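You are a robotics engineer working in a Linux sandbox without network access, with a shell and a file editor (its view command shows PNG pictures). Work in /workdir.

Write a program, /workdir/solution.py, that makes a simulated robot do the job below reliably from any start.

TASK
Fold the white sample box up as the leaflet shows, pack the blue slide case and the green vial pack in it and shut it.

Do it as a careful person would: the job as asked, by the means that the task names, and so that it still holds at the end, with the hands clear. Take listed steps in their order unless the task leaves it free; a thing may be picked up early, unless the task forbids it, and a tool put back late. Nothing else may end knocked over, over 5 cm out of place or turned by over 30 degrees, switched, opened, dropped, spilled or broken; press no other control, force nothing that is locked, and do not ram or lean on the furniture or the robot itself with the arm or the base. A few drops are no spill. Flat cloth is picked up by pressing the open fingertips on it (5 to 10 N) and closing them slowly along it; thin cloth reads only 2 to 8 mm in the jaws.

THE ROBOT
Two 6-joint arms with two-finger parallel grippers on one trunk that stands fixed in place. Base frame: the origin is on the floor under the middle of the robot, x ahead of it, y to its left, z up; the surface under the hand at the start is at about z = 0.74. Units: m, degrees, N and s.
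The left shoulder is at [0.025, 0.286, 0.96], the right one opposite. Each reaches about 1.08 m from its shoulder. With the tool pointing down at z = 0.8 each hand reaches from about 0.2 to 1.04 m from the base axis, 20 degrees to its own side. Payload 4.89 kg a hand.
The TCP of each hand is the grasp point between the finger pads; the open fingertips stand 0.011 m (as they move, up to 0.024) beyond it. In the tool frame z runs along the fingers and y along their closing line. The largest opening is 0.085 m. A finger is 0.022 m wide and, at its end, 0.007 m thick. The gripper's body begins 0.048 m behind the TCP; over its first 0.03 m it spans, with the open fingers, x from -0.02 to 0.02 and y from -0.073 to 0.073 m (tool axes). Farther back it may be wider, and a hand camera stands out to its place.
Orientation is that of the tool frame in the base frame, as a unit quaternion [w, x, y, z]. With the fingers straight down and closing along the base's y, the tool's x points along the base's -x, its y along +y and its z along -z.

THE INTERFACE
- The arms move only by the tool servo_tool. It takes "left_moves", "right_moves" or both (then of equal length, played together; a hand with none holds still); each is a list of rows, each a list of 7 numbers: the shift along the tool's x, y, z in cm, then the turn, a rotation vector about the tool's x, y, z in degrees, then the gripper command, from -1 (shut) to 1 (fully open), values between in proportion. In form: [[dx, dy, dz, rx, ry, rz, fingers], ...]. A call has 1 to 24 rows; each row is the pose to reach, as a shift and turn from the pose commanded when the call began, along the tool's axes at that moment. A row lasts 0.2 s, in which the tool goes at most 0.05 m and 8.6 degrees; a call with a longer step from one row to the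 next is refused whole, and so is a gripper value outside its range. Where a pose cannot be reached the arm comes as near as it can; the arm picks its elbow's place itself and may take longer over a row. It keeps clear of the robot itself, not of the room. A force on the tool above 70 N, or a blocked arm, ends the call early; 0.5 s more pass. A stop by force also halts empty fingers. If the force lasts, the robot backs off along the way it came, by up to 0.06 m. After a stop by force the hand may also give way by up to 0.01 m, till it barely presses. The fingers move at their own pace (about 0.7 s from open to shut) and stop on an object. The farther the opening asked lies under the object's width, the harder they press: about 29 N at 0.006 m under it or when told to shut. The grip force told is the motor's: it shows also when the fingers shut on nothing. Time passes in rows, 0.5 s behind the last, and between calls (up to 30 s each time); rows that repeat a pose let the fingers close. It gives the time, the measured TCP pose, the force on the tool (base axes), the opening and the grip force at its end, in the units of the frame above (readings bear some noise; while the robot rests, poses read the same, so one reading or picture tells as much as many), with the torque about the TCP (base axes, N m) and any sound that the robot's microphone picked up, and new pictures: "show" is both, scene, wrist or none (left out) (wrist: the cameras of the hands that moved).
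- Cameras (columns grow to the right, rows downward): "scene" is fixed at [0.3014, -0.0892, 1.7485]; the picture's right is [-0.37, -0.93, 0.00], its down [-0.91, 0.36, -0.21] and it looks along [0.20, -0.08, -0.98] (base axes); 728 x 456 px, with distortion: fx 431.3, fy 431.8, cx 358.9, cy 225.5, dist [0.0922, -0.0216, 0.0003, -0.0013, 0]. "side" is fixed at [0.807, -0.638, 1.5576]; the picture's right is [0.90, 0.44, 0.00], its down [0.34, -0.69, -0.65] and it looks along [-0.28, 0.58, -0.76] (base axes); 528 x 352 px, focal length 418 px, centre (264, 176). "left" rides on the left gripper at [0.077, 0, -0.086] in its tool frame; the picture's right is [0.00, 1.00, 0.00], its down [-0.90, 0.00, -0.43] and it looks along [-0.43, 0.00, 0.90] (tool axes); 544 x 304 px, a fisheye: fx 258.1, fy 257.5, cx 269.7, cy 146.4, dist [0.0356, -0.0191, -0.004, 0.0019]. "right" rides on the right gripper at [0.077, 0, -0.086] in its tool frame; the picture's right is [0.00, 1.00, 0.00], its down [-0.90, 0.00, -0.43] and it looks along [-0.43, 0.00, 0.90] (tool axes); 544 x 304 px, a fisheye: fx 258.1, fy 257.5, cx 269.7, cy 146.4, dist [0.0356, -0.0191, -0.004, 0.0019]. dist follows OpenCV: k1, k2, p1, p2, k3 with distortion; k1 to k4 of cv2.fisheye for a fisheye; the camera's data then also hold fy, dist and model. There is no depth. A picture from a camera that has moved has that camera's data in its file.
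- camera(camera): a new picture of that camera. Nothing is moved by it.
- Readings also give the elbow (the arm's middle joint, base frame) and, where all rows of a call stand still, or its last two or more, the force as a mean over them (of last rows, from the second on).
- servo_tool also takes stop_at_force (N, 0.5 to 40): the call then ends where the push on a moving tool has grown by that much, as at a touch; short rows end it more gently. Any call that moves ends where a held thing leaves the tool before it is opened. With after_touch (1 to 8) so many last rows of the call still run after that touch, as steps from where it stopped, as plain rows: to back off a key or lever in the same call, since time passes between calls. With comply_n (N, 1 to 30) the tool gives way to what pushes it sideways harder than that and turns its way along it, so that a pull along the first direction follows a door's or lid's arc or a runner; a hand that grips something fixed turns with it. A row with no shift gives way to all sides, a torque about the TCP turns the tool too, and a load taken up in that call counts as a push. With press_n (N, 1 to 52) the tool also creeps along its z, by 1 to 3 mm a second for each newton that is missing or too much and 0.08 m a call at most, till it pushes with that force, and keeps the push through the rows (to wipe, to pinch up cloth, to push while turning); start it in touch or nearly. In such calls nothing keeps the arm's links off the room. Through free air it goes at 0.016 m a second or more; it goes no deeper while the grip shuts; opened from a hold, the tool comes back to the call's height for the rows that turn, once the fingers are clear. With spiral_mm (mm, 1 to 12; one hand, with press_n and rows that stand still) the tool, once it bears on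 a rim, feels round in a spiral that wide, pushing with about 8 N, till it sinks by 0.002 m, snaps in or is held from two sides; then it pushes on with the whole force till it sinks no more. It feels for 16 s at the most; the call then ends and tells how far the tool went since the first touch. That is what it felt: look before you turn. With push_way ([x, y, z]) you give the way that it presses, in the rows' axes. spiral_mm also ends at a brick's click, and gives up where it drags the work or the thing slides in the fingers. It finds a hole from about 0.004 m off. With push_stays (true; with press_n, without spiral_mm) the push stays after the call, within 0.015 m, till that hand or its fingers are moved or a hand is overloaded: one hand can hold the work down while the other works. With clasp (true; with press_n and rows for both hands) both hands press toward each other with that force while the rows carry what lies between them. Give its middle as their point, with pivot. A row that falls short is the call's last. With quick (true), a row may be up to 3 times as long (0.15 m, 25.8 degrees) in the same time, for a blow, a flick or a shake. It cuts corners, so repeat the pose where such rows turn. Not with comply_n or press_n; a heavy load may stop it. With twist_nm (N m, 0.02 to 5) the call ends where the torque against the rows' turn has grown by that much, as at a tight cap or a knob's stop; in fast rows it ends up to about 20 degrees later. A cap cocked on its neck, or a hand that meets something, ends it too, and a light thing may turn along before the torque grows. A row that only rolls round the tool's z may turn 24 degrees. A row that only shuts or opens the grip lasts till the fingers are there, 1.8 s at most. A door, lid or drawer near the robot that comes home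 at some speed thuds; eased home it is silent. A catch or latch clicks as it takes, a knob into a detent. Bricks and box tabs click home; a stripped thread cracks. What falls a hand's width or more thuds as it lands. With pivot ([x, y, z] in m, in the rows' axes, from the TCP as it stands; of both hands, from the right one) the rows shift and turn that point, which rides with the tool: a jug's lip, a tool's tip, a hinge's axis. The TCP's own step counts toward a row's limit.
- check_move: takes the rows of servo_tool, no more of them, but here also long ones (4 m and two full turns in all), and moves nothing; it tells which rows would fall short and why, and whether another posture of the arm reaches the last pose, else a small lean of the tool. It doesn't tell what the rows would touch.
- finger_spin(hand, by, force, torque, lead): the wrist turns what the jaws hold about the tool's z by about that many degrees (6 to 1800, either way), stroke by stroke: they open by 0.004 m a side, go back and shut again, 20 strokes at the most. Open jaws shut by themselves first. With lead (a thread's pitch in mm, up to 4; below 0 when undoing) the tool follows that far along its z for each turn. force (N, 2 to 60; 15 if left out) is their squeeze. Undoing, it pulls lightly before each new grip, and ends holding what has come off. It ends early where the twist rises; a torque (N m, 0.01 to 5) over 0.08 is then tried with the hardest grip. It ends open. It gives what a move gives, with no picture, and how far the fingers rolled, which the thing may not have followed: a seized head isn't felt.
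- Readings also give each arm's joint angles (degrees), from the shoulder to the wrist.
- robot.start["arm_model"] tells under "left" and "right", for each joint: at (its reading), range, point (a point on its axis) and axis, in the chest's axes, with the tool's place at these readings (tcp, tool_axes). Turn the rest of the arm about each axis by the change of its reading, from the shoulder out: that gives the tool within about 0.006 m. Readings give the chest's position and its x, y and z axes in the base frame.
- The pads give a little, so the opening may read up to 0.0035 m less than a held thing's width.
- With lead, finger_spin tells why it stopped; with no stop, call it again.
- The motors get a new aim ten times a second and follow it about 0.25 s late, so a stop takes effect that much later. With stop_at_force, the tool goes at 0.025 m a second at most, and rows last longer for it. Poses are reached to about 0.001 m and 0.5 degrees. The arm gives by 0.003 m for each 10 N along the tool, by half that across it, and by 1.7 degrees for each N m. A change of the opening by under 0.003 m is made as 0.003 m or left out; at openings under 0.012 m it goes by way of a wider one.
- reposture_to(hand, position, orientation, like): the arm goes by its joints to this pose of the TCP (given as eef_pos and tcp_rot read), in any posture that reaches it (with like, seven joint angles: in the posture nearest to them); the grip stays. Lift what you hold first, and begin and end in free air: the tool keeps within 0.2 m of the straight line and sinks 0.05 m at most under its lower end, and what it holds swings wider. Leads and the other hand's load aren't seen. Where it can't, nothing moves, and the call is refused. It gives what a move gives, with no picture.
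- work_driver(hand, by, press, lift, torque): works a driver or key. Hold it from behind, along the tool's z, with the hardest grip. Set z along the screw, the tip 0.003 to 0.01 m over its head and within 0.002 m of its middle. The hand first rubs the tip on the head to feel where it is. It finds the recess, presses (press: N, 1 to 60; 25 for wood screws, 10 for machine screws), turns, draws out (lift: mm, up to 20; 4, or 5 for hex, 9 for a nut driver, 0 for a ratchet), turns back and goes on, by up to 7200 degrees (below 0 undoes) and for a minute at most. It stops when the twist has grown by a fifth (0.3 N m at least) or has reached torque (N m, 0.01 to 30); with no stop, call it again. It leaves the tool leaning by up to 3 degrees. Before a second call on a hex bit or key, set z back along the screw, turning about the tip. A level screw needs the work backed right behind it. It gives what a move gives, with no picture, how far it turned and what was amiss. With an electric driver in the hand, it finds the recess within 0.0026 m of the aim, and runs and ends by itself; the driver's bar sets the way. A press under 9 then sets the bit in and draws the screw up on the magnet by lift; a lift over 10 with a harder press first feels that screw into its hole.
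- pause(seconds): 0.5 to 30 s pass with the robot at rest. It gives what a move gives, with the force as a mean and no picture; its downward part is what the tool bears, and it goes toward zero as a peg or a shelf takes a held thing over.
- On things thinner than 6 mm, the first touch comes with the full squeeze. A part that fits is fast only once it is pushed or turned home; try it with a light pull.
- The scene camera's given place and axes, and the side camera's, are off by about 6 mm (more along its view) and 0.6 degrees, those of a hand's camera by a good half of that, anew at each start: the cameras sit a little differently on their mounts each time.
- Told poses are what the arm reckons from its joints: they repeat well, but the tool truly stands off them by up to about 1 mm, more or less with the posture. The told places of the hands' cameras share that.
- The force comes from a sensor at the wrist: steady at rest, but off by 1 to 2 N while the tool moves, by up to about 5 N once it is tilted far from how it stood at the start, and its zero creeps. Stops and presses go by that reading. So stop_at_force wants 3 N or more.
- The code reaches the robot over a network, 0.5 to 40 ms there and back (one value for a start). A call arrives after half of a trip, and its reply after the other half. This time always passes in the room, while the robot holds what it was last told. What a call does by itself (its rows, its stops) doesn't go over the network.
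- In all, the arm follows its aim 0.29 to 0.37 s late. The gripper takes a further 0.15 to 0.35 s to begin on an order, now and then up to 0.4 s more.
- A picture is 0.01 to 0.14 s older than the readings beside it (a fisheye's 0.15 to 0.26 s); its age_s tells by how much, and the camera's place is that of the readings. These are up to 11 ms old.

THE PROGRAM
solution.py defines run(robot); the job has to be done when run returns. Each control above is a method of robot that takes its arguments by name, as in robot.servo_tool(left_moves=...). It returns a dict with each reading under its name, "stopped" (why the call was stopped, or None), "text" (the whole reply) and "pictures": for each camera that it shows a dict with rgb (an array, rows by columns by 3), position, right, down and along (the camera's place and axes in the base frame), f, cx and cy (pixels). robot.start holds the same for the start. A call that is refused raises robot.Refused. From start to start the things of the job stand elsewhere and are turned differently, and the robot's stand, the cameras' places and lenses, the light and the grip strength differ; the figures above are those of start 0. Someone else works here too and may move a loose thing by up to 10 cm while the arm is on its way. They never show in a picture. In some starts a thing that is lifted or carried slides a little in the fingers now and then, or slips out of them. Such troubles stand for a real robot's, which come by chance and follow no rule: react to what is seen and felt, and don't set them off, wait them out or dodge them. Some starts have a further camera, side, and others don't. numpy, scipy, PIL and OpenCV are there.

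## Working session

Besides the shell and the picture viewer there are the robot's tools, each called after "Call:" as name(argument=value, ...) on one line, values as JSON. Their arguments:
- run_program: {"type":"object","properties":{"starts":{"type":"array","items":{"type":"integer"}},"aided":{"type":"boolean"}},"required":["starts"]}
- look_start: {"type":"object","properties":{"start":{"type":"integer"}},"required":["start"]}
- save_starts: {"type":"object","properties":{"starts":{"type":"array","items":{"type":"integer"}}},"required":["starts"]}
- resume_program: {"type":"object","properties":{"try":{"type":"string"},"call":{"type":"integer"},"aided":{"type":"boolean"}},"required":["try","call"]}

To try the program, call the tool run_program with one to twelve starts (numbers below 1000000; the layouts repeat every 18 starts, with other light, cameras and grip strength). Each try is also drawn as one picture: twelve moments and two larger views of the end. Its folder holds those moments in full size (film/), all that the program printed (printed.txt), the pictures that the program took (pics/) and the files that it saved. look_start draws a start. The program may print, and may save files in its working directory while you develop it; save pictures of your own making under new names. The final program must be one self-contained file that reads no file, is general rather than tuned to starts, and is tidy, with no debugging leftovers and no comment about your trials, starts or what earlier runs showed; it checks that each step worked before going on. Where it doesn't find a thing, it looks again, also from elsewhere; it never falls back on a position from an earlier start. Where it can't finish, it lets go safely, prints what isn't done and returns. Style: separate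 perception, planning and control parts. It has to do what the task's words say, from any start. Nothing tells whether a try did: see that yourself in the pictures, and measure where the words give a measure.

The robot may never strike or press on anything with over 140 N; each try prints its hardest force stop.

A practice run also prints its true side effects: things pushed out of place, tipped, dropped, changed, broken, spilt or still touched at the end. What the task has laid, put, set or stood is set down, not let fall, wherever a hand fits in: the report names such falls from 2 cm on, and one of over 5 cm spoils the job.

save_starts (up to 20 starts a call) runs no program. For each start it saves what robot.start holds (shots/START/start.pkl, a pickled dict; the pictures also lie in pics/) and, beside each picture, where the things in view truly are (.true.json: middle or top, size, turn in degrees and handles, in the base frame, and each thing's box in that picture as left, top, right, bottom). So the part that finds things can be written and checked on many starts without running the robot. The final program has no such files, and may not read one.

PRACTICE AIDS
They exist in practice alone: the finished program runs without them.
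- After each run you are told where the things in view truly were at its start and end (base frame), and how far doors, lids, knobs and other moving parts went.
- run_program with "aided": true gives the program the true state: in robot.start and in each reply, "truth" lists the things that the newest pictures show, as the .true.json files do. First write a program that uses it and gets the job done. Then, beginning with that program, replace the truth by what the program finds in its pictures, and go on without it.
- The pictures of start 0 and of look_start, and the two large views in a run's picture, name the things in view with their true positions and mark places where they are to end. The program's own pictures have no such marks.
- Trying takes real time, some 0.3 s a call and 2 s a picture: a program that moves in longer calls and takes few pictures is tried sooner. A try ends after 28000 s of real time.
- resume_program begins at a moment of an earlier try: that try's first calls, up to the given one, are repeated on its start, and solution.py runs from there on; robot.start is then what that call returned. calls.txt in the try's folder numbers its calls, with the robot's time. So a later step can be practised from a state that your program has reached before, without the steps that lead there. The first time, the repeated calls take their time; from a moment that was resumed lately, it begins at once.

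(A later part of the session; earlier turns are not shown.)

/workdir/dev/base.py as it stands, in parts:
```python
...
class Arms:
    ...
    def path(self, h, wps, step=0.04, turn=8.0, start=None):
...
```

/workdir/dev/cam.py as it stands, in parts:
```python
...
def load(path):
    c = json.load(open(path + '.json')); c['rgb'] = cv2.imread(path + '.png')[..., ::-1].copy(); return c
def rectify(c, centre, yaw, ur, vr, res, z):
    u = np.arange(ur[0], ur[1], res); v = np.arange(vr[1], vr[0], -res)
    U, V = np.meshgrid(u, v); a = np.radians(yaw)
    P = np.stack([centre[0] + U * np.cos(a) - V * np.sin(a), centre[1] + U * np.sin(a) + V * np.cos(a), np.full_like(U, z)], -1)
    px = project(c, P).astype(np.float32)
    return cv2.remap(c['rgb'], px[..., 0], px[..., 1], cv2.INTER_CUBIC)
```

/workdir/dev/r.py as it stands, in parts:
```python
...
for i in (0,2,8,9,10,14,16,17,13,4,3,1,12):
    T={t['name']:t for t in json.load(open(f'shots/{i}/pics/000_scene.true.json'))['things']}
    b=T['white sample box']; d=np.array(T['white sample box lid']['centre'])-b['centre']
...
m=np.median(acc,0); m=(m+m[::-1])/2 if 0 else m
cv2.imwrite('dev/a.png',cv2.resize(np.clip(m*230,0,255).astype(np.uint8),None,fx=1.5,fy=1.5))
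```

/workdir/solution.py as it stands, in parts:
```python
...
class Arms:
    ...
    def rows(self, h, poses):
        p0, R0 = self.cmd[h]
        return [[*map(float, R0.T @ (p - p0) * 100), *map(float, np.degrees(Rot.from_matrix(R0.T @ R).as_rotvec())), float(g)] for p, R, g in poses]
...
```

```bash
cd /workdir; cat > dev/r2.py <<'EOF'
import sys; sys.path.insert(0,'dev')
from cam import *
out=[]
for i in range(18):
    im=rectify(load(f'shots/{i}/pics/000_scene'),[0,0],90,(-.85,.85),(-1.3,-0.0),.005,.74)[::-1,::-1].copy()
    # rows: x from 1.3 (top) to 0, cols: y from .85 to -.85
    for x in (.2,.4,.6,.8): cv2.line(im,(0,int((1.3-x)/.005)),(340,int((1.3-x)/.005)),(255,0,0) if x==.2 else (255,255,0),1)
    for y in (-.5,0,.5): cv2.line(im,(int((.85-y)/.005),0),(int((.85-y)/.005),260),(255,255,0),1)
    cv2.putText(im,str(i),(5,20),0,.7,(255,0,255),2)
    out.append(im[:260,:340])
out+= [out[0]*0]*2
cv2.imwrite('dev/a.png',np.vstack([np.hstack(out[k*5:k*5+5]) for k in range(4)])[...,::-1])
EOF
python3 dev/r2.py
```

```text
(no output)
```

View /workdir/dev/a.png

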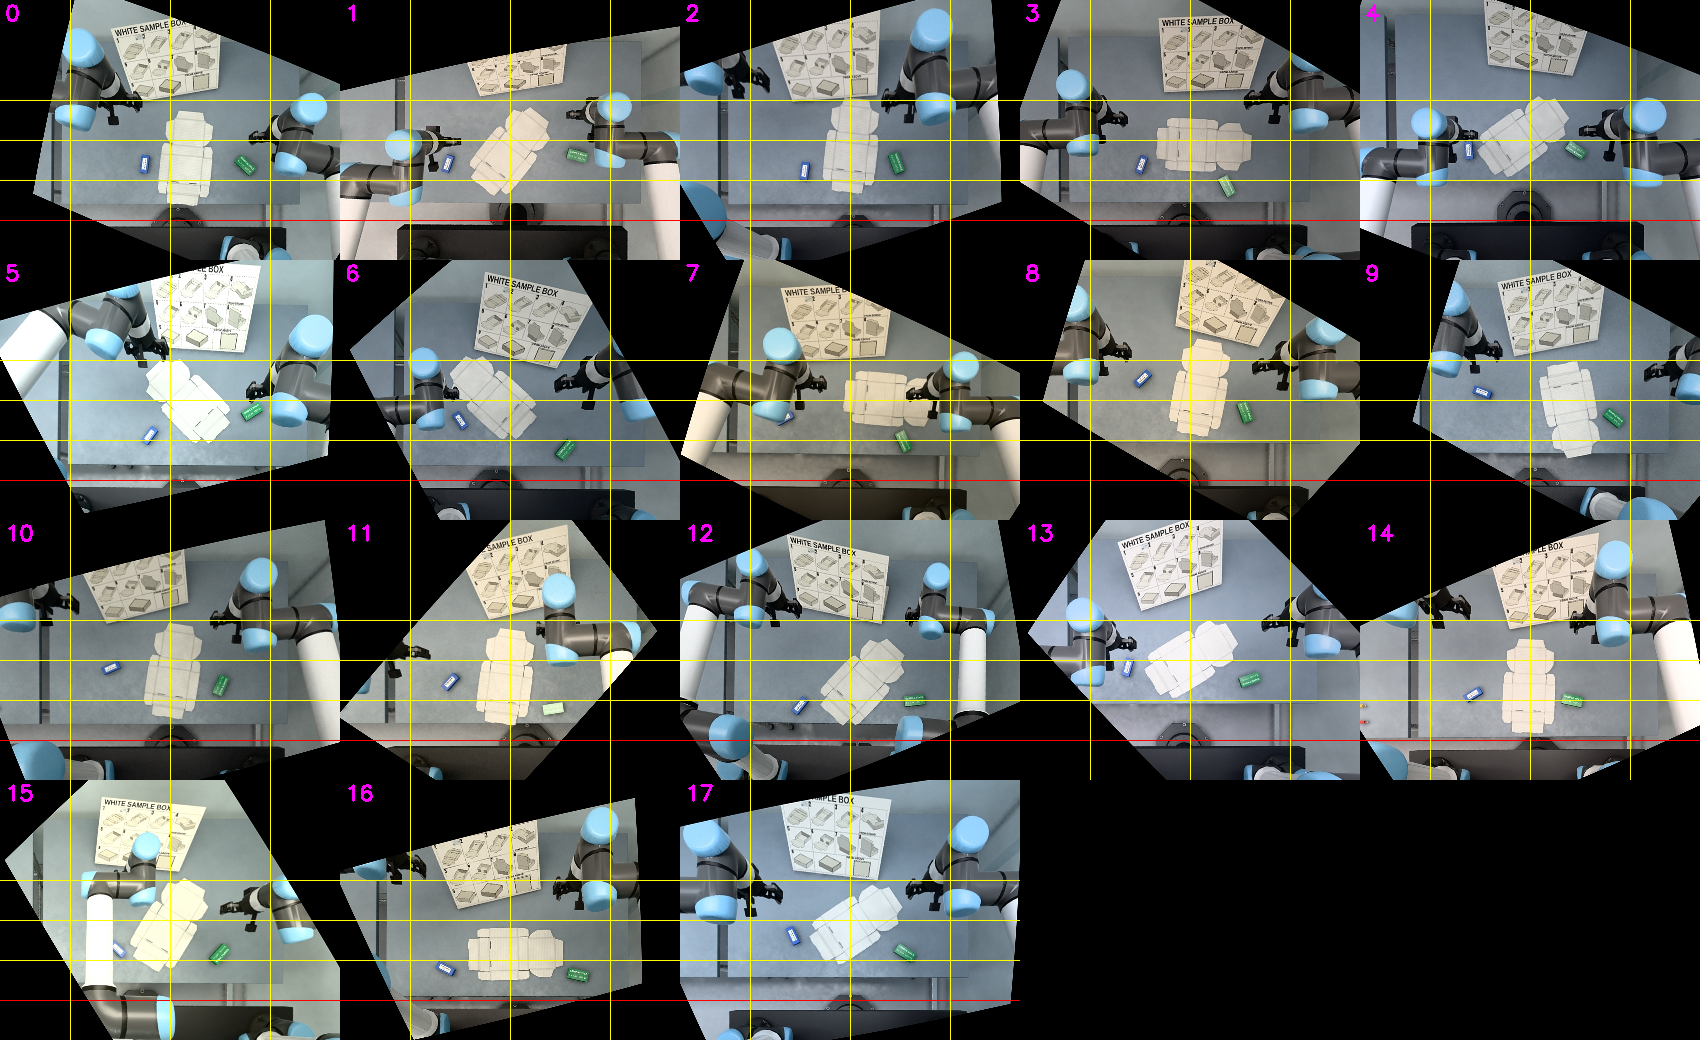

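```bash
cd /workdir; cat > dev/ctl.py <<'EOF'
import numpy as np, cv2
from scipy.spatial.transform import Rotation as Rot

UP = np.array([0., 0., 1.])
def unit(v):
    v = np.asarray(v, float); return v / np.linalg.norm(v)
def rot(axis, deg):
    return Rot.from_rotvec(unit(axis) * np.radians(deg)).as_matrix()
def cs(deg):
    return np.array([np.cos(np.radians(deg)), np.sin(np.radians(deg))])
def heading(deg):
    return np.array([*cs(deg), 0.])
def tool(cam, lean=0., toward=None):
    """Fingers down, camera toward heading cam, top leaning toward heading `toward`."""
    x = heading(cam)
    R = np.column_stack([x, np.cross(-UP, x), -UP])
    return rot(np.cross(UP, heading(cam if toward is None else toward)), lean) @ R
def tip_reach(opening):
    return 23.7 - 56.9 + np.sqrt(57.15 ** 2 - (opening / 2 - 5.5) ** 2)

class Frame:
    def __init__(self, x, y, yaw, z=740.):
        self.o = np.array([x, y, z], float); self.yaw = yaw; self.R = rot(UP, yaw)
    def world(self, p): return self.o + np.asarray(p, float) @ self.R.T
    def local(self, p): return (np.asarray(p, float) - self.o) @ self.R
    def pose(self, p, R, opening=0.): return (self.world(p), self.R @ R, opening)

class Hands:
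    """Poses are (fingertip point in mm, rotation, opening in mm)."""
    def __init__(self, robot):
        self.robot = robot; self.last = robot.start
        self.aim = {h: self.tcp(h) for h in ('left', 'right')}
        self.opening = {h: (0. if self.width(h) < 2 else min(85., self.width(h))) for h in self.aim}
        self.unsure = {h: False for h in self.aim}
    def tcp(self, h):
        w, x, y, z = self.last[h + '_tcp_rot']
        return np.array(self.last[h + '_eef_pos']) * 1000, Rot.from_quat([x, y, z, w]).as_matrix()
    def tip(self, h):
        p, R = self.tcp(h); return p + R[:, 2] * tip_reach(self.opening[h])
    def now(self, h):
        p, R = self.aim[h]; return (p + R[:, 2] * tip_reach(self.opening[h]), R, self.opening[h])
    def force(self, h): return np.array(self.last.get(h + '_mean force', self.last[h + '_contact_force']))
    def width(self, h): return self.last[h + '_width'] * 1000
    def line(self, h, poses, step=35., turn=8.):
        p0, R0, _ = self.now(h); out = []
        for p, R, w in poses:
            rv = Rot.from_matrix(R0.T @ R).as_rotvec()
            n = max(1, int(np.ceil(max(np.linalg.norm(p - p0) / step, np.degrees(np.linalg.norm(rv)) / turn) - 1e-6)))
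            out += [(p0 + (p - p0) * k / n, R0 @ Rot.from_rotvec(rv * k / n).as_matrix(), w) for k in range(1, n + 1)]
            p0, R0 = p, R
        return out
    def play(self, paths, show=None, **kw):
        n = max(map(len, paths.values()))
        paths = {h: p + [p[-1]] * (n - len(p)) for h, p in paths.items()}
        for i in range(0, n, 24):
            args = dict(kw)
            for h, path in paths.items():
                p0, R0 = self.aim[h]; rows = []
                for p, R, w in path[i:i + 24]:
                    p = p - R[:, 2] * tip_reach(w)
                    rows.append([float(a) for a in (*(R0.T @ (p - p0) / 10), *Rot.from_matrix(R0.T @ R).as_rotvec(degrees=True), np.clip(w / 42.5 - 1, -1, 1))])
                args[h + '_moves'] = rows; self.aim[h] = (p, R); self.opening[h] = w
            if show and i + 24 >= n: args['show'] = show
            self.last = self.robot.servo_tool(**args)
            for h in paths:
                gap = np.linalg.norm(self.tcp(h)[0] - self.aim[h][0])
                free = np.linalg.norm(self.force(h)) < 2.5
                if self.last['stopped'] or 'press_n' in kw or gap > 15:
                    if 'press_n' not in kw and 'stop_at_force' not in kw: print('!!', h, round(gap, 1), self.last['stopped'], self.last['text'].split('chest axes')[1][50:])
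                    self.aim[h] = self.tcp(h); self.unsure[h] = True
                elif free and (self.unsure[h] or gap > 2):
                    self.aim[h] = self.tcp(h); self.unsure[h] = False
            if self.last['stopped']: break
        return self.last
    def go(self, h, *poses, step=35., turn=8., rest=0, **kw):
        path = self.line(h, poses, step, turn)
        return self.play({h: path + path[-1:] * rest}, **kw)
    def both(self, left, right, step=35., turn=8., **kw):
        return self.play({'left': self.line('left', left, step, turn), 'right': self.line('right', right, step, turn)}, **kw)
    def shift(self, h, d, **kw):
        p, R, w = self.now(h); return self.go(h, (p + np.asarray(d, float), R, w), **kw)
    def wait(self, s):
        self.last = self.robot.pause(seconds=s)
    def press(self, h, newtons, stays=True):
        R = self.aim[h][1]
        return self.go(h, self.now(h), rest=4, press_n=newtons, push_stays=stays, push_way=[float(a) for a in R.T @ -UP])
EOF
cat > dev/aid.py <<'EOF'

SHORT = {'left side': 'Ls', 'right side': 'Rs', 'left front ear': 'Lfe', 'right front ear': 'Rfe', 'left back ear': 'Lbe', 'right back ear': 'Rbe', 'front wall': 'fw', 'wall top': 'wt', 'inner wall': 'iw', 'back wall': 'bw', 'lid': 'lid', 'left lid wing': 'Lw', 'right lid wing': 'Rw', 'lid flap': 'flap'}
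def truth(r):
    return {t['name'].replace('white sample box', '').strip() or 'box': t for t in r.get('truth', [])}
def true_frame(r):
    T = truth(r); b = T['box']; c = np.array(b['centre']) * 1000
    ax = {'left side': (-0.0, 81.4), 'right side': (0, -81.4), 'back wall': (71.7, 0), 'front wall': (-71.7, 0)}
    P = [(np.zeros(2), c[:2])] + [(np.array(v), np.array(T[k]['pivot'][:2]) * 1000) for k, v in ax.items() if k in T]
    if 'lid' in T and abs(T.get('back wall', {'now': 0})['now']) < 2 and abs(T['lid']['now']) < 2: P.append((np.array([186.2, 0]), np.array(T['lid']['centre'][:2]) * 1000))
    a = np.array([p[0] for p in P]); w = np.array([p[1] for p in P]); am, wm = a.mean(0), w.mean(0); a = a - am; w = w - wm
    yaw = np.degrees(np.arctan2(np.sum(a[:, 0] * w[:, 1] - a[:, 1] * w[:, 0]), np.sum(a * w))) if len(P) > 2 else b['yaw'] + 90
    o = wm - rot(UP, yaw)[:2, :2] @ am
    return Frame(o[0], o[1], yaw)
def rep(H, B, tag, h=None):
    r = H.last; T = truth(r)
    s = f"{r['time']:.0f} {tag}:"
    if h: s += f" tip {np.round(B.local(H.tip(h)), 1).tolist()} F {np.round(H.force(h) @ B.R, 1).tolist()}"
    if 'box' in T:
        s += ' | ' + ' '.join(f"{v} {T[k]['now']:.0f}" for k, v in SHORT.items() if k in T and abs(T[k]['now']) > 1)
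        s += f" | box {np.round(B.local(np.array(T['box']['centre']) * 1000)).astype(int).tolist()} {(T['box']['yaw'] + 90 - B.yaw + 180) % 360 - 180:.0f} t{T['box']['tilt']}"
    extra = [l for l in r['text'].split('\n') if 'sound' in l or 'hear' in l or 'click' in l]
    print(s, *extra)
EOF
cat > dev/steps.py <<'EOF'

def hold(H, B, h, u, v, toward, lean=35, newtons=28, z=3):
    R = tool(toward, lean)
    H.go(h, B.pose((u, v, 70), R), B.pose((u, v, z + 10), R))
    H.press(h, newtons)

def release(H, h, rise=60):
    H.shift(h, (0, 0, rise))

def lift_edge(H, B, h, hinge, out, length, R, top, hold_s=5, push_r=None):
    """hinge: (u, v); out: heading of the flat panel; fold it to `top` degrees."""
    d = heading(out); o = np.array([*hinge, 0.])
    at = lambda r, z: B.pose(o + d * (r + 11) + UP * z, R)
    H.go(h, at(length + 7, 70), at(length + 7, 6))
    H.go(h, at(length + 7, -4), step=2, stop_at_force=3)
    z0 = B.local(H.tip(h))[2] - 0.6
    r = length + 3; f0 = None
    H.go(h, at(r, z0), step=2, rest=1)
    for _ in range(8):
        f = H.force(h) @ B.R @ d
        if f > 8: break
        r -= np.clip((10 - f) * 0.3, 0.7, 3)
        H.go(h, at(r, z0), rest=1)
    edge = (B.local(H.tip(h)) - o) @ d - 11
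    rep(H, B, f'edge {edge:.1f} r {r:.1f}', h)
    o = o + d * (edge - length); over = edge - r
    push_r = push_r or length - 11
    path = []
    for th in np.arange(0, 90, 6.):
        c, s = cs(th); rr = length - over * np.interp(th, [0, 35, 65], [1, 1, 0])
        z = 1.5 + rr * s - 1.5 * c
        path.append(at(rr * c + 1.5 * s, min(z, push_r + 1.5) + z0 * c))
    back = []
    for th in np.linspace(90, top, int((top - 90) / 8) + 2):
        c, s = cs(th); back.append(at(push_r * c + 1.5 * s, 1.5 + push_r * s - 1.5 * c))
    H.go(h, *path, *back, rest=1)
    H.wait(hold_s); rep(H, B, 'folded', h)
    H.go(h, *back[::-1], at(28, push_r), at(28, 70)); rep(H, B, 'let go', h)

def fold_ear(H, B, h, end, side, R, top=138, hold_s=3):
    """end: -1 front, +1 back; side: +1 left, -1 right."""
    def at(th, r=40, z=14, off=0):
        c, s = cs(th)
        along = np.array([end * c, -side * s, 0]); n = np.array([end * s, side * c, 0])
        half = 11 * abs(n @ R[:, 0]) + 16 * abs(n @ R[:, 1])
        return B.pose(np.array([end * 68.3, side * 82.5, z]) + along * r + n * (1.5 + half + off), R)
    H.go(h, at(0, z=70, off=14), at(0, off=14))
    arc = [at(t) for t in np.linspace(0, top, 15)]
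    for k in (3, 6, 9, 12):
        H.go(h, *arc[k - 3:k]); rep(H, B, 'ear', h)
    H.go(h, *arc[12:])
    H.wait(hold_s); rep(H, B, 'ear held', h)
    H.go(h, *arc[::-1][:9], at(55, z=70)); rep(H, B, 'ear free', h)
EOF
cat > dev/e7.py <<'EOF'
def run(robot):
    H = Hands(robot); B = true_frame(robot.start)
    RL = tool(-90)
    H.both([B.pose((-60, 100, 150), RL)], [B.pose((120, 0, 150), tool(0, 35))], show='scene')
    B = true_frame(H.last)
    hold(H, B, 'right', 25, 0, 0); rep(H, B, 'hold', 'right')
    lift_edge(H, B, 'left', (-10, 81.4), 90, 48.6, RL, 138)
    H.go('left', B.pose((-60, 100, 80), RL), B.pose((-60, -100, 80), RL))
    lift_edge(H, B, 'left', (-10, -81.4), -90, 48.6, RL, 138)
    fold_ear(H, B, 'left', -1, -1, RL)
    fold_ear(H, B, 'left', -1, 1, RL)
    H.go('left', B.pose((-200, 0, 100), tool(180)), show='both')
EOF
cat > mk.sh <<'EOF'
#!/bin/sh
cd /workdir; cat dev/ctl.py dev/aid.py dev/steps.py dev/$1.py > solution.py; python3 -m py_compile solution.py
EOF
chmod +x mk.sh; ./mk.sh e7
```

```text
(no output)
```

Call:
run_program(starts=[3], aided=true)

```text
start 3: the program ran to its end; ended at 86 s after 40 calls; force stops 0; side effects: sp box is still touched; picture: runs/008_start3/film.png
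truly, at the start (base frame, m): white sample box middle [0.56, -0.013, 0.741], turned 177.0 degrees; blue slide case middle [0.461, 0.237, 0.749], turned 159.0 degrees; white sample box inside top [0.56, -0.015, 0.743], turned 177.0 degrees; green vial pack middle [0.355, -0.183, 0.749], turned -153.0 degrees; white sample box left lid wing middle [0.646, -0.206, 0.741], turned to 0.0 degrees (shut 90.0, open 0.0); white sample box inner wall middle [0.567, 0.137, 0.741], turned to 0.0 degrees (shut 90.0, open 0.0); white sample box lid middle [0.551, -0.199, 0.741], turned to 0.0 degrees (shut 90.0, open 0.0); white sample box lid flap middle [0.547, -0.285, 0.741], turned to 0.0 degrees (shut 90.0, open 0.0); white sample box wall top middle [0.566, 0.11, 0.741], turned to -0.0 degrees (shut 90.0, open 0.0); white sample box left back ear middle [0.66, -0.113, 0.741], turned to 0.0 degrees (shut 90.0, open 0.0); white sample box back wall middle [0.555, -0.109, 0.741], turned to -0.0 degrees (shut 90.0, open 0.0); white sample box front wall middle [0.564, 0.083, 0.741], turned to -0.0 degrees (shut 90.0, open 0.0); white sample box right lid wing middle [0.456, -0.197, 0.741], turned to 0.0 degrees (shut 90.0, open 0.0); white sample box left front ear middle [0.67, 0.079, 0.741], turned to -0.0 degrees (shut 90.0, open 0.0); white sample box right front ear middle [0.459, 0.089, 0.741], turned to -0.0 degrees (shut 90.0, open 0.0); white sample box left side middle [0.665, -0.018, 0.741], turned to -0.0 degrees (shut 90.0, open 0.0)
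truly, at the end (base frame, m): white sample box middle [0.561, -0.013, 0.741], turned 177.0 degrees; blue slide case middle [0.461, 0.237, 0.749], turned 159.0 degrees; white sample box inside top [0.561, -0.015, 0.743], turned 177.0 degrees; green vial pack middle [0.355, -0.183, 0.749], turned -153.0 degrees; white sample box back wall middle [0.557, -0.109, 0.741], turned to 0.2 degrees (shut 90.0, open 0.0); white sample box left side middle [0.666, -0.018, 0.748], turned to 15.2 degrees (shut 90.0, open 0.0); white sample box right side middle [0.456, -0.008, 0.742], turned to 0.1 degrees (shut 90.0, open 0.0); white sample box left back ear middle [0.661, -0.113, 0.748], turned to 0.1 degrees (shut 90.0, open 0.0); white sample box right back ear middle [0.451, -0.103, 0.742], turned to 0.1 degrees (shut 90.0, open 0.0); white sample box inner wall middle [0.569, 0.137, 0.742], turned to -0.0 degrees (shut 90.0, open 0.0); white sample box front wall middle [0.566, 0.083, 0.742], turned to -0.0 degrees (shut 90.0, open 0.0); white sample box wall top middle [0.567, 0.11, 0.742], turned to -0.0 degrees (shut 90.0, open 0.0); white sample box lid middle [0.552, -0.199, 0.742], turned to -0.1 degrees (shut 90.0, open 0.0); white sample box left front ear middle [0.671, 0.079, 0.747], turned to -1.0 degrees (shut 90.0, open 0.0); white sample box right front ear middle [0.461, 0.09, 0.742], turned to -0.0 degrees (shut 90.0, open 0.0); white sample box left lid wing middle [0.647, -0.207, 0.742], turned to -0.0 degrees (shut 90.0, open 0.0)
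truly, parts that move: white sample box left lid wing turns from 90 (shut) to 0 (open) degrees: 0 at the start, 0 to 0 on the way, -0 at the end; white sample box inner wall turns from 90 (shut) to 0 (open) degrees: 0 at the start, 0 to 0 on the way, -0 at the end; white sample box lid turns from 90 (shut) to 0 (open) degrees: 0 at the start, -0.1 to 0 on the way, -0.1 at the end; white sample box lid flap turns from 90 (shut) to 0 (open) degrees: 0 at the start, 0 to 0 on the way, 0 at the end; white sample box wall top turns from 90 (shut) to 0 (open) degrees: -0 at the start, -0 to -0 on the way, -0 at the end; white sample box left back ear turns from 90 (shut) to 0 (open) degrees: 0 at the start, 0 to 0.1 on the way, 0.1 at the end; white sample box back wall turns from 90 (shut) to 0 (open) degrees: -0 at the start, -0 to 0.2 on the way, 0.2 at the end; white sample box front wall turns from 90 (shut) to 0 (open) degrees: -0 at the start, -0 to -0 on the way, -0 at the end
7 hold: tip [24.6, 0.3, 8.7] F [1.5, -3.8, 19.5] |  | box [0, 0, 1] -0 t0
15 edge 48.1 r 43.3: tip [-10.3, 140.5, 0.4] F [0.5, 10.9, 0.6] |  | box [0, 0, 1] -0 t0
26 folded: tip [-10.0, 65.6, 27.0] F [0.0, 0.3, -0.2] | Ls 16 | box [0, 0, 1] -0 t0
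29 let go: tip [-10.4, 120.7, 69.1] F [0.1, 0.0, -0.9] | Ls 16 | box [0, 0, 1] -0 t0
40 edge 47.3 r 44.8: tip [-10.0, -139.7, 0.3] F [-1.5, -8.8, 7.2] | Ls 16 | box [0, 0, 1] -0 t0
51 folded: tip [-10.5, -64.0, 27.4] F [0.0, 0.1, -0.2] | Ls 16 | box [0, 1, 1] -0 t0
53 let go: tip [-10.8, -119.2, 68.8] F [0.0, 0.0, -0.3] | Ls 16 | box [0, 1, 1] -0 t0
56 ear: tip [-111.8, -85.3, 13.0] F [-0.0, 0.1, -0.1] | Ls 16 | box [0, 1, 1] -0 t0
58 ear: tip [-111.0, -65.8, 12.9] F [0.0, -0.3, 0.1] | Ls 16 | box [0, 1, 1] -0 t0
59 ear: tip [-95.7, -46.9, 13.0] F [-0.2, -0.0, -0.2] | Ls 16 | box [0, 1, 1] -0 t0
60 ear: tip [-75.6, -38.7, 12.9] F [-0.3, -0.1, -0.1] | Ls 16 | box [0, 1, 1] -0 t0
65 ear held: tip [-53.0, -40.5, 12.4] F [0.1, -0.1, -0.3] | Ls 16 | box [0, 1, 1] -0 t0
68 ear free: tip [-109.2, -62.0, 68.6] F [0.2, -0.1, -0.1] | Ls 16 | box [0, 1, 1] -0 t0
71 ear: tip [-113.1, 85.3, 12.6] F [0.2, 0.1, -0.1] | Ls 15 | box [0, 1, 1] -0 t0
72 ear: tip [-111.2, 65.8, 12.4] F [0.1, 0.6, 0.0] | Ls 15 | box [0, 1, 1] -0 t0
74 ear: tip [-95.5, 47.1, 13.1] F [-0.0, 0.1, -0.3] | Ls 15 | box [0, 1, 1] -0 t0
75 ear: tip [-75.8, 38.0, 13.1] F [-0.1, 0.1, 0.0] | Ls 15 | box [0, 1, 1] -0 t0
80 ear held: tip [-53.1, 40.5, 13.4] F [0.0, -0.0, -0.3] | Ls 15 | box [0, 1, 1] -0 t0
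83 ear free: tip [-109.9, 61.2, 68.5] F [0.5, -0.1, -0.4] | Ls 15 | box [0, 1, 1] -0 t0
```

```bash
cd /workdir; cat > dev/e8.py <<'EOF'
def run(robot):
    H = Hands(robot); B = true_frame(robot.start)
    RL = tool(-90)
    H.both([B.pose((50, 60, 260), RL)], [B.pose((300, -50, 200), tool(0, 35))], show='both')
    print(len(truth(H.last)))
    B = true_frame(H.last)
    H.go('left', B.pose((-60, -100, 120), RL))
    hold(H, B, 'right', 25, 0, 0, newtons=35); H.wait(.5); rep(H, B, 'hold', 'right')
    h = 'left'
    for out, hinge in ((-90, (-10, -81.4)), (90, (-10, 81.4))):
        d = heading(out); o = np.array([*hinge, 0.]); length = 48.6
        at = lambda r, z: B.pose(o + d * (r + 11) + UP * z, RL)
        def show(tag):
            p = B.local(H.tip(h)) - o; r, z = p @ d - 11, p[2] - 1.5
            th = truth(H.last)['right side' if out < 0 else 'left side']['now']; c, s = cs(th); F = H.force(h) @ B.R
            R = B.R.T @ H.tcp(h)[1]
            print(tag, f'th {th} r {r*c+z*s:.1f} t {-r*s+z*c:.1f} Fr {F@d*c+F[2]*s:.1f} Ft {-F@d*s+F[2]*c:.1f} Fu {F[0]:.1f} lean {-np.degrees(R[:,2]@d):.1f}')
        H.go(h, at(length + 7, 70), at(length + 7, 6))
        for z in (1, 0, -1): H.go(h, at(length + 5, z), rest=1); show(f'z{z}')
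        H.go(h, at(length + 1, -.3), at(length - 4, -.3), rest=1); show('in')
        for th in (3, 6, 10, 15, 20, 26, 32, 40):
            c, s = cs(th); rr = length - 4
            H.go(h, at(rr * c + 1.5 * s, 1.5 + rr * s - 1.5 * c - .3)); show(f'a{th}')
        H.go(h, at(60, 50), at(60, 70)); show('free')
EOF
./mk.sh e8
```

```text
(no output)
```

Call:
run_program(starts=[3], aided=true)

```text
start 3: the program ran to its end; ended at 41 s after 33 calls; force stops 0; side effects: sp box is still touched; picture: runs/009_start3/film.png
truly, at the start (base frame, m): white sample box middle [0.56, -0.013, 0.741], turned 177.0 degrees; blue slide case middle [0.461, 0.237, 0.749], turned 159.0 degrees; white sample box inside top [0.56, -0.015, 0.743], turned 177.0 degrees; green vial pack middle [0.355, -0.183, 0.749], turned -153.0 degrees; white sample box left lid wing middle [0.646, -0.206, 0.741], turned to 0.0 degrees (shut 90.0, open 0.0); white sample box inner wall middle [0.567, 0.137, 0.741], turned to 0.0 degrees (shut 90.0, open 0.0); white sample box lid middle [0.551, -0.199, 0.741], turned to 0.0 degrees (shut 90.0, open 0.0); white sample box lid flap middle [0.547, -0.285, 0.741], turned to 0.0 degrees (shut 90.0, open 0.0); white sample box wall top middle [0.566, 0.11, 0.741], turned to -0.0 degrees (shut 90.0, open 0.0); white sample box left back ear middle [0.66, -0.113, 0.741], turned to 0.0 degrees (shut 90.0, open 0.0); white sample box back wall middle [0.555, -0.109, 0.741], turned to -0.0 degrees (shut 90.0, open 0.0); white sample box front wall middle [0.564, 0.083, 0.741], turned to -0.0 degrees (shut 90.0, open 0.0); white sample box right lid wing middle [0.456, -0.197, 0.741], turned to 0.0 degrees (shut 90.0,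 open 0.0); white sample box left front ear middle [0.67, 0.079, 0.741], turned to -0.0 degrees (shut 90.0, open 0.0); white sample box right front ear middle [0.459, 0.089, 0.741], turned to -0.0 degrees (shut 90.0, open 0.0); white sample box left side middle [0.665, -0.018, 0.741], turned to -0.0 degrees (shut 90.0, open 0.0)
truly, at the end (base frame, m): white sample box middle [0.561, -0.012, 0.741], turned 177.0 degrees; blue slide case middle [0.461, 0.237, 0.749], turned 159.0 degrees; white sample box inside top [0.561, -0.014, 0.743], turned 177.0 degrees; green vial pack middle [0.355, -0.183, 0.749], turned -153.0 degrees; white sample box back wall middle [0.556, -0.108, 0.741], turned to 0.2 degrees (shut 90.0, open 0.0); white sample box left side middle [0.665, -0.017, 0.747], turned to 13.8 degrees (shut 90.0, open 0.0); white sample box right side middle [0.455, -0.008, 0.742], turned to 0.6 degrees (shut 90.0, open 0.0); white sample box left back ear middle [0.661, -0.112, 0.747], turned to 0.1 degrees (shut 90.0, open 0.0); white sample box right back ear middle [0.451, -0.103, 0.742], turned to 0.1 degrees (shut 90.0, open 0.0); white sample box left front ear middle [0.67, 0.08, 0.747], turned to -0.0 degrees (shut 90.0, open 0.0); white sample box front wall middle [0.565, 0.083, 0.742], turned to -0.0 degrees (shut 90.0, open 0.0); white sample box lid middle [0.552, -0.199, 0.742], turned to -0.1 degrees (shut 90.0, open 0.0); white sample box wall top middle [0.566, 0.111, 0.742], turned to -0.0 degrees (shut 90.0, open 0.0); white sample box right front ear middle [0.46, 0.09, 0.742], turned to -0.0 degrees (shut 90.0, open 0.0); white sample box right lid wing middle [0.457, -0.197, 0.742], turned to -0.0 degrees (shut 90.0, open 0.0); white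 sample box left lid wing middle [0.647, -0.206, 0.742], turned to -0.0 degrees (shut 90.0, open 0.0)
truly, parts that move: white sample box left lid wing turns from 90 (shut) to 0 (open) degrees: 0 at the start, 0 to 0 on the way, -0 at the end; white sample box inner wall turns from 90 (shut) to 0 (open) degrees: 0 at the start, 0 to 0 on the way, 0 at the end; white sample box lid turns from 90 (shut) to 0 (open) degrees: 0 at the start, -0.1 to 0 on the way, -0.1 at the end; white sample box lid flap turns from 90 (shut) to 0 (open) degrees: 0 at the start, 0 to 0 on the way, 0 at the end; white sample box wall top turns from 90 (shut) to 0 (open) degrees: -0 at the start, -0 to -0 on the way, -0 at the end; white sample box left back ear turns from 90 (shut) to 0 (open) degrees: 0 at the start, 0 to 0.1 on the way, 0.1 at the end; white sample box back wall turns from 90 (shut) to 0 (open) degrees: -0 at the start, -0 to 0.2 on the way, 0.2 at the end; white sample box front wall turns from 90 (shut) to 0 (open) degrees: -0 at the start, -0 to -0 on the way, -0 at the end
16
11 hold: tip [25.3, -0.0, 8.7] F [2.0, -7.9, 35.0] |  | box [0, 0, 1] -0 t0
z1 th 0.1 r 54.2 t -0.1 Fr -0.0 Ft -0.4 Fu 0.2 lean -0.0
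z0 th 0.1 r 54.2 t -1.2 Fr 0.0 Ft -0.2 Fu -0.1 lean 0.1
z-1 th 0.1 r 53.5 t -1.4 Fr -1.2 Ft 1.7 Fu -0.2 lean 0.1
in th 0.1 r 47.5 t -1.2 Fr 6.0 Ft 0.8 Fu -0.2 lean -0.3
a3 th 2.0 r 47.4 t -1.1 Fr 4.6 Ft -0.6 Fu 1.5 lean -0.3
a6 th 3.5 r 47.3 t -0.9 Fr 3.3 Ft -1.9 Fu 0.4 lean -0.3
a10 th 5.4 r 47.0 t 0.8 Fr 4.0 Ft -1.6 Fu -0.1 lean -0.3
a15 th 0.6 r 44.2 t 9.9 Fr 0.1 Ft -0.6 Fu 0.0 lean -0.0
a20 th 0.6 r 43.1 t 13.8 Fr 0.2 Ft -0.7 Fu 0.0 lean 0.1
a26 th 0.6 r 41.1 t 18.0 Fr -0.0 Ft -0.7 Fu 0.0 lean 0.1
a32 th 0.6 r 39.4 t 22.5 Fr -0.0 Ft -0.4 Fu 0.1 lean 0.1
a40 th 0.6 r 36.0 t 27.2 Fr 0.4 Ft -0.5 Fu 0.2 lean -0.0
free th 0.6 r 60.5 t 68.5 Fr -0.0 Ft -0.3 Fu 0.3 lean 0.1
z1 th 0.1 r 54.1 t 0.3 Fr 0.1 Ft 0.4 Fu -0.0 lean -0.1
z0 th 0.1 r 53.8 t -1.2 Fr -0.2 Ft 0.1 Fu -0.1 lean -0.1
z-1 th 0.1 r 54.3 t -1.3 Fr 1.0 Ft 2.9 Fu -0.1 lean -0.1
in th 1.1 r 49.1 t -1.5 Fr 12.0 Ft -0.5 Fu 1.1 lean -0.8
a3 th 3.6 r 48.7 t -1.2 Fr 12.9 Ft -1.1 Fu 0.5 lean -0.9
a6 th 5.4 r 48.6 t -1.1 Fr 11.9 Ft -2.4 Fu 0.4 lean -0.8
a10 th 8.5 r 48.6 t -1.2 Fr 11.3 Ft -3.1 Fu 0.6 lean -0.8
a15 th 13.7 r 48.3 t -1.4 Fr 11.2 Ft -4.5 Fu 0.4 lean -0.8
a20 th 18.1 r 48.4 t -1.4 Fr 10.7 Ft -4.9 Fu 0.4 lean -0.8
a26 th 24.5 r 48.4 t -1.5 Fr 10.1 Ft -5.0 Fu -0.3 lean -0.8
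a32 th 30.9 r 48.3 t -1.4 Fr 9.9 Ft -4.6 Fu -0.8 lean -0.7
a40 th 39.0 r 48.1 t -1.6 Fr 8.5 Ft -4.4 Fu -0.8 lean -0.6
free th 13.8 r 73.6 t 52.3 Fr 0.1 Ft -0.2 Fu -0.2 lean 0.0
```

```bash
cd /workdir; python3 - <<'EOF'
s=open('dev/steps.py').read()
a=s.index('def lift_edge'); b=s.index('def fold_ear')
s=s[:a]+'''class Crease:
    """Finger poses in the plane across a crease; r outward from it, z above the table."""
    def __init__(self, B, hinge, out, length, R):
        self.B, self.o, self.d, self.length, self.R = B, np.array([*hinge, 0.]), heading(out), length, R
    def at(self, r, z): return self.B.pose(self.o + self.d * (r + 11) + UP * z, self.R)
    def on(self, angle, radius, drop=0.):
        c, s = cs(angle); return self.at(radius * c + 1.5 * s, 1.5 + radius * s - 1.5 * c - drop)
    def push(self, H, h, angle):
        c, s = cs(angle); return H.force(h) @ self.B.R @ (self.d * c + UP * s)
    def reach(self, H, h):
        p = self.B.local(H.tip(h)) - self.o; return p @ self.d - 11, p[2]

def pry(H, h, C, angles=(3, 8, 15, 24, 33, 42), want=14.):
    B = C.B
    H.go(h, C.at(C.length + 7, 70), C.at(C.length + 7, 5))
    H.go(h, C.at(C.length + 7, -4), step=2, stop_at_force=3)
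    z0 = C.reach(H, h)[1] - 0.3
    r = C.length + 1
    for _ in range(9):
        H.go(h, C.at(r, z0), step=3, rest=1)
        f = C.push(H, h, 0)
        if f > want - 2: break
        r -= np.clip((want - f) * 0.33, 0.7, 3.5)
    edge = C.reach(H, h)[0]
    rep(H, B, f'edge {edge:.1f} r {r:.1f} z0 {z0:.1f}', h)
    C.o = C.o + C.d * (edge - C.length); r += C.length - edge
    last = 0; log = []
    for a in angles:
        H.go(h, C.on((a + last) / 2, r, -z0), C.on(a, r, -z0)); last = a
        f = C.push(H, h, a); log.append(round(f, 1))
        if f < 2: break
        r -= np.clip((want - f) * 0.3, -2, 2.5)
    rep(H, B, f'pried {log}', h)
    return f >= 2

def fold_panel(H, h, C, top, hold_s=5):
    L = C.length; push_r = L - 11
    pry(H, h, C)
    H.go(h, C.on(38, L + 2), C.at(L + 6, 0.6 * L), C.at(L + 6, 2.5)); rep(H, C.B, 'rest', h)
    path = [C.on(a, L - 2, np.interp(a, [14, 35, 90], [9, 9, 11])) for a in np.arange(14, 90, 8.)]
    back = [C.on(a, push_r) for a in np.linspace(90, top, int((top - 90) / 8) + 2)]
    H.go(h, *path, *back, rest=1)
    H.wait(hold_s); rep(H, C.B, 'folded', h)
    H.go(h, *back[::-1], C.at(20, push_r), C.at(20, 70)); rep(H, C.B, 'let go', h)

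'''+s[b:]
s=s.replace("newtons=28","newtons=38")
open('dev/steps.py','w').write(s)
EOF
cat > dev/e7.py <<'EOF'
def run(robot):
    H = Hands(robot); B = true_frame(robot.start)
    RL = tool(-90)
    H.both([B.pose((50, 60, 260), RL)], [B.pose((300, -50, 200), tool(0, 35))], show='both')
    B = true_frame(H.last)
    H.go('left', B.pose((-60, 100, 120), RL))
    hold(H, B, 'right', 25, 0, 0); rep(H, B, 'hold', 'right')
    fold_panel(H, 'left', Crease(B, (-10, 81.4), 90, 48.6, RL), 138)
    H.go('left', B.pose((-60, 100, 80), RL), B.pose((-60, -100, 80), RL))
    fold_panel(H, 'left', Crease(B, (-10, -81.4), -90, 48.6, RL), 138)
    fold_ear(H, B, 'left', -1, -1, RL)
    fold_ear(H, B, 'left', -1, 1, RL)
    H.go('left', B.pose((-200, 0, 100), tool(180)))
    rep(H, B, 'end')
EOF
./mk.sh e7
```

```text
(no output)
```

Call:
run_program(starts=[3], aided=true)

```text
start 3: the program ran to its end; ended at 100 s after 53 calls; force stops 0; side effects: sp box is still touched; picture: runs/010_start3/film.png
truly, at the start (base frame, m): white sample box middle [0.56, -0.013, 0.741], turned 177.0 degrees; blue slide case middle [0.461, 0.237, 0.749], turned 159.0 degrees; white sample box inside top [0.56, -0.015, 0.743], turned 177.0 degrees; green vial pack middle [0.355, -0.183, 0.749], turned -153.0 degrees; white sample box left lid wing middle [0.646, -0.206, 0.741], turned to 0.0 degrees (shut 90.0, open 0.0); white sample box inner wall middle [0.567, 0.137, 0.741], turned to 0.0 degrees (shut 90.0, open 0.0); white sample box lid middle [0.551, -0.199, 0.741], turned to 0.0 degrees (shut 90.0, open 0.0); white sample box lid flap middle [0.547, -0.285, 0.741], turned to 0.0 degrees (shut 90.0, open 0.0); white sample box wall top middle [0.566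, 0.11, 0.741], turned to -0.0 degrees (shut 90.0, open 0.0); white sample box left back ear middle [0.66, -0.113, 0.741], turned to 0.0 degrees (shut 90.0, open 0.0); white sample box back wall middle [0.555, -0.109, 0.741], turned to -0.0 degrees (shut 90.0, open 0.0); white sample box front wall middle [0.564, 0.083, 0.741], turned to -0.0 degrees (shut 90.0, open 0.0); white sample box right lid wing middle [0.456, -0.197, 0.741], turned to 0.0 degrees (shut 90.0, open 0.0); white sample box left front ear middle [0.67, 0.079, 0.741], turned to -0.0 degrees (shut 90.0, open 0.0); white sample box right front ear middle [0.459, 0.089, 0.741], turned to -0.0 degrees (shut 90.0, open 0.0); white sample box left side middle [0.665, -0.018, 0.741], turned to -0.0 degrees (shut 90.0, open 0.0)
truly, at the end (base frame, m): white sample box middle [0.564, -0.013, 0.741], turned 177.0 degrees; blue slide case middle [0.461, 0.237, 0.749], turned 159.0 degrees; white sample box inside top [0.564, -0.015, 0.743], turned 177.0 degrees; green vial pack middle [0.355, -0.183, 0.749], turned -153.0 degrees; white sample box back wall middle [0.559, -0.109, 0.741], turned to 0.2 degrees (shut 90.0, open 0.0); white sample box right side middle [0.477, -0.008, 0.765], turned to 75.6 degrees (shut 90.0, open 0.0); white sample box left side middle [0.651, -0.018, 0.765], turned to 77.7 degrees (shut 90.0, open 0.0); white sample box right back ear middle [0.471, -0.103, 0.765], turned to -0.3 degrees (shut 90.0, open 0.0); white sample box left back ear middle [0.646, -0.113, 0.765], turned to -1.2 degrees (shut 90.0, open 0.0); white sample box right front ear middle [0.509, 0.066, 0.772], turned to 75.1 degrees (shut 90.0, open 0.0); white sample box left front ear middle [0.628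, 0.061, 0.771], turned to 70.3 degrees (shut 90.0, open 0.0); white sample box inner wall middle [0.573, 0.137, 0.742], turned to -0.0 degrees (shut 90.0, open 0.0); white sample box front wall middle [0.57, 0.082, 0.741], turned to -0.0 degrees (shut 90.0, open 0.0); white sample box wall top middle [0.571, 0.11, 0.742], turned to 0.1 degrees (shut 90.0, open 0.0); white sample box lid middle [0.553, -0.199, 0.742], turned to -0.2 degrees (shut 90.0, open 0.0); white sample box right lid wing middle [0.458, -0.197, 0.742], turned to -0.0 degrees (shut 90.0, open 0.0)
truly, parts that move: white sample box left lid wing turns from 90 (shut) to 0 (open) degrees: 0 at the start, 0 to 0 on the way, -0 at the end; white sample box inner wall turns from 90 (shut) to 0 (open) degrees: 0 at the start, 0 to 0 on the way, -0 at the end; white sample box lid turns from 90 (shut) to 0 (open) degrees: 0 at the start, -0.2 to 0 on the way, -0.2 at the end; white sample box lid flap turns from 90 (shut) to 0 (open) degrees: 0 at the start, 0 to 0 on the way, 0 at the end; white sample box wall top turns from 90 (shut) to 0 (open) degrees: -0 at the start, -0 to 0.1 on the way, 0.1 at the end; white sample box left back ear turns from 90 (shut) to 0 (open) degrees: 0 at the start, -1.9 to 0.1 on the way, -1.2 at the end; white sample box back wall turns from 90 (shut) to 0 (open) degrees: -0 at the start, -0 to 0.2 on the way, 0.2 at the end; white sample box front wall turns from 90 (shut) to 0 (open) degrees: -0 at the start, -0 to -0 on the way, -0 at the end
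p.float64(11.4), np.float64(13.2), np.float64(12.6), np.float64(13.3), np.float64(13.0)]: tip [-9.8, 129.9, 31.0] F [-0.3, 13.2, 4.8] | Ls 39 | box [0, 0, 1] -0 t0
25 rest: tip [-9.6, 147.5, 1.4] F [-0.3, -0.1, 0.1] | Ls 15 | box [0, 0, 1] -0 t0
35 folded: tip [-10.2, 66.7, 29.2] F [-0.2, 4.5, 1.4] | Ls 135 Lfe -2 Lbe -2 | box [-1, 0, 1] -0 t0
37 let go: tip [-10.0, 112.0, 70.0] F [0.0, 0.0, 0.0] | Ls 79 Lfe -1 Lbe -1 | box [-1, 0, 1] -0 t0
48 edge 46.6 r 41.8 z0 0.2: tip [-10.6, -139.0, 0.2] F [-1.1, -12.3, 5.4] | Ls 79 Lfe -1 Lbe -1 | box [0, 1, 1] -0 t0
55 pried [np.float64(10.0), np.float64(10.3), np.float64(11.0), np.float64(13.7), np.float64(13.6), np.float64(15.5)]: tip [-11.1, -127.7, 26.9] F [-3.8, -16.1, 5.3] | Ls 79 Rs 34 Lfe -1 Lbe -1 | box [0, 5, 1] -0 t0
56 rest: tip [-10.3, -144.4, 2.1] F [-0.1, -0.0, 0.3] | Ls 79 Rs 11 Lfe -1 Lbe -1 | box [0, 5, 1] -0 t0
66 folded: tip [-10.1, -63.3, 28.4] F [1.0, -2.4, 2.7] | Ls 79 Rs 134 Lfe -1 Lbe -1 | box [0, 5, 1] -0 t0
68 let go: tip [-10.3, -110.0, 69.1] F [0.7, 0.1, -0.3] | Ls 79 Rs 78 Lfe -1 Lbe -1 | box [0, 5, 1] -0 t0
71 ear: tip [-112.0, -85.6, 13.2] F [0.4, -1.0, 0.4] | Ls 79 Rs 86 Lfe -1 Rfe 9 Lbe -1 | box [0, 5, 1] -0 t0
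72 ear: tip [-110.7, -66.6, 12.7] F [-0.1, -1.3, -0.5] | Ls 79 Rs 91 Lfe -1 Rfe 31 Lbe -1 | box [0, 5, 1] -0 t0
74 ear: tip [-95.5, -47.1, 13.6] F [-1.0, -0.0, 0.2] | Ls 79 Rs 92 Lfe -1 Rfe 70 Lbe -1 | box [0, 5, 1] -0 t0
75 ear: tip [-75.4, -38.0, 13.7] F [-1.1, -0.3, 0.1] | Ls 79 Rs 90 Lfe -1 Rfe 104 Lbe -1 | box [0, 5, 1] -0 t0
80 ear held: tip [-53.1, -40.5, 13.6] F [-0.2, 0.3, -0.1] | Ls 79 Rs 79 Lfe -1 Rfe 132 Lbe -1 | box [0, 4, 1] -0 t0
82 ear free: tip [-108.7, -61.6, 69.4] F [0.2, -0.1, -0.3] | Ls 79 Rs 76 Lfe -1 Rfe 75 Lbe -1 | box [0, 4, 1] -0 t0
86 ear: tip [-112.9, 85.2, 12.5] F [0.3, 1.4, -0.2] | Ls 90 Rs 76 Lfe 20 Rfe 75 Lbe -1 | box [0, 4, 1] -0 t0
87 ear: tip [-110.8, 65.9, 12.7] F [-0.4, 1.2, 0.1] | Ls 92 Rs 76 Lfe 43 Rfe 75 Lbe -1 | box [0, 4, 1] -0 t0
88 ear: tip [-95.4, 47.3, 12.9] F [-0.5, 0.4, 0.4] | Ls 91 Rs 76 Lfe 73 Rfe 75 Lbe -1 | box [0, 4, 1] -0 t0
89 ear: tip [-75.5, 38.3, 13.2] F [-0.7, -0.0, 0.2] | Ls 90 Rs 76 Lfe 99 Rfe 75 Lbe -1 | box [0, 4, 1] -0 t0
94 ear held: tip [-53.4, 40.5, 13.2] F [-0.4, -0.1, 0.4] | Ls 83 Rs 76 Lfe 124 Rfe 75 Lbe -1 | box [0, 4, 1] -0 t0
97 ear free: tip [-109.2, 60.9, 69.1] F [0.6, -0.2, -0.1] | Ls 78 Rs 76 Lfe 70 Rfe 75 Lbe -1 | box [0, 4, 1] -0 t0
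100 end: | Ls 78 Rs 76 Lfe 70 Rfe 75 Lbe -1 | box [0, 4, 1] -0 t0
```

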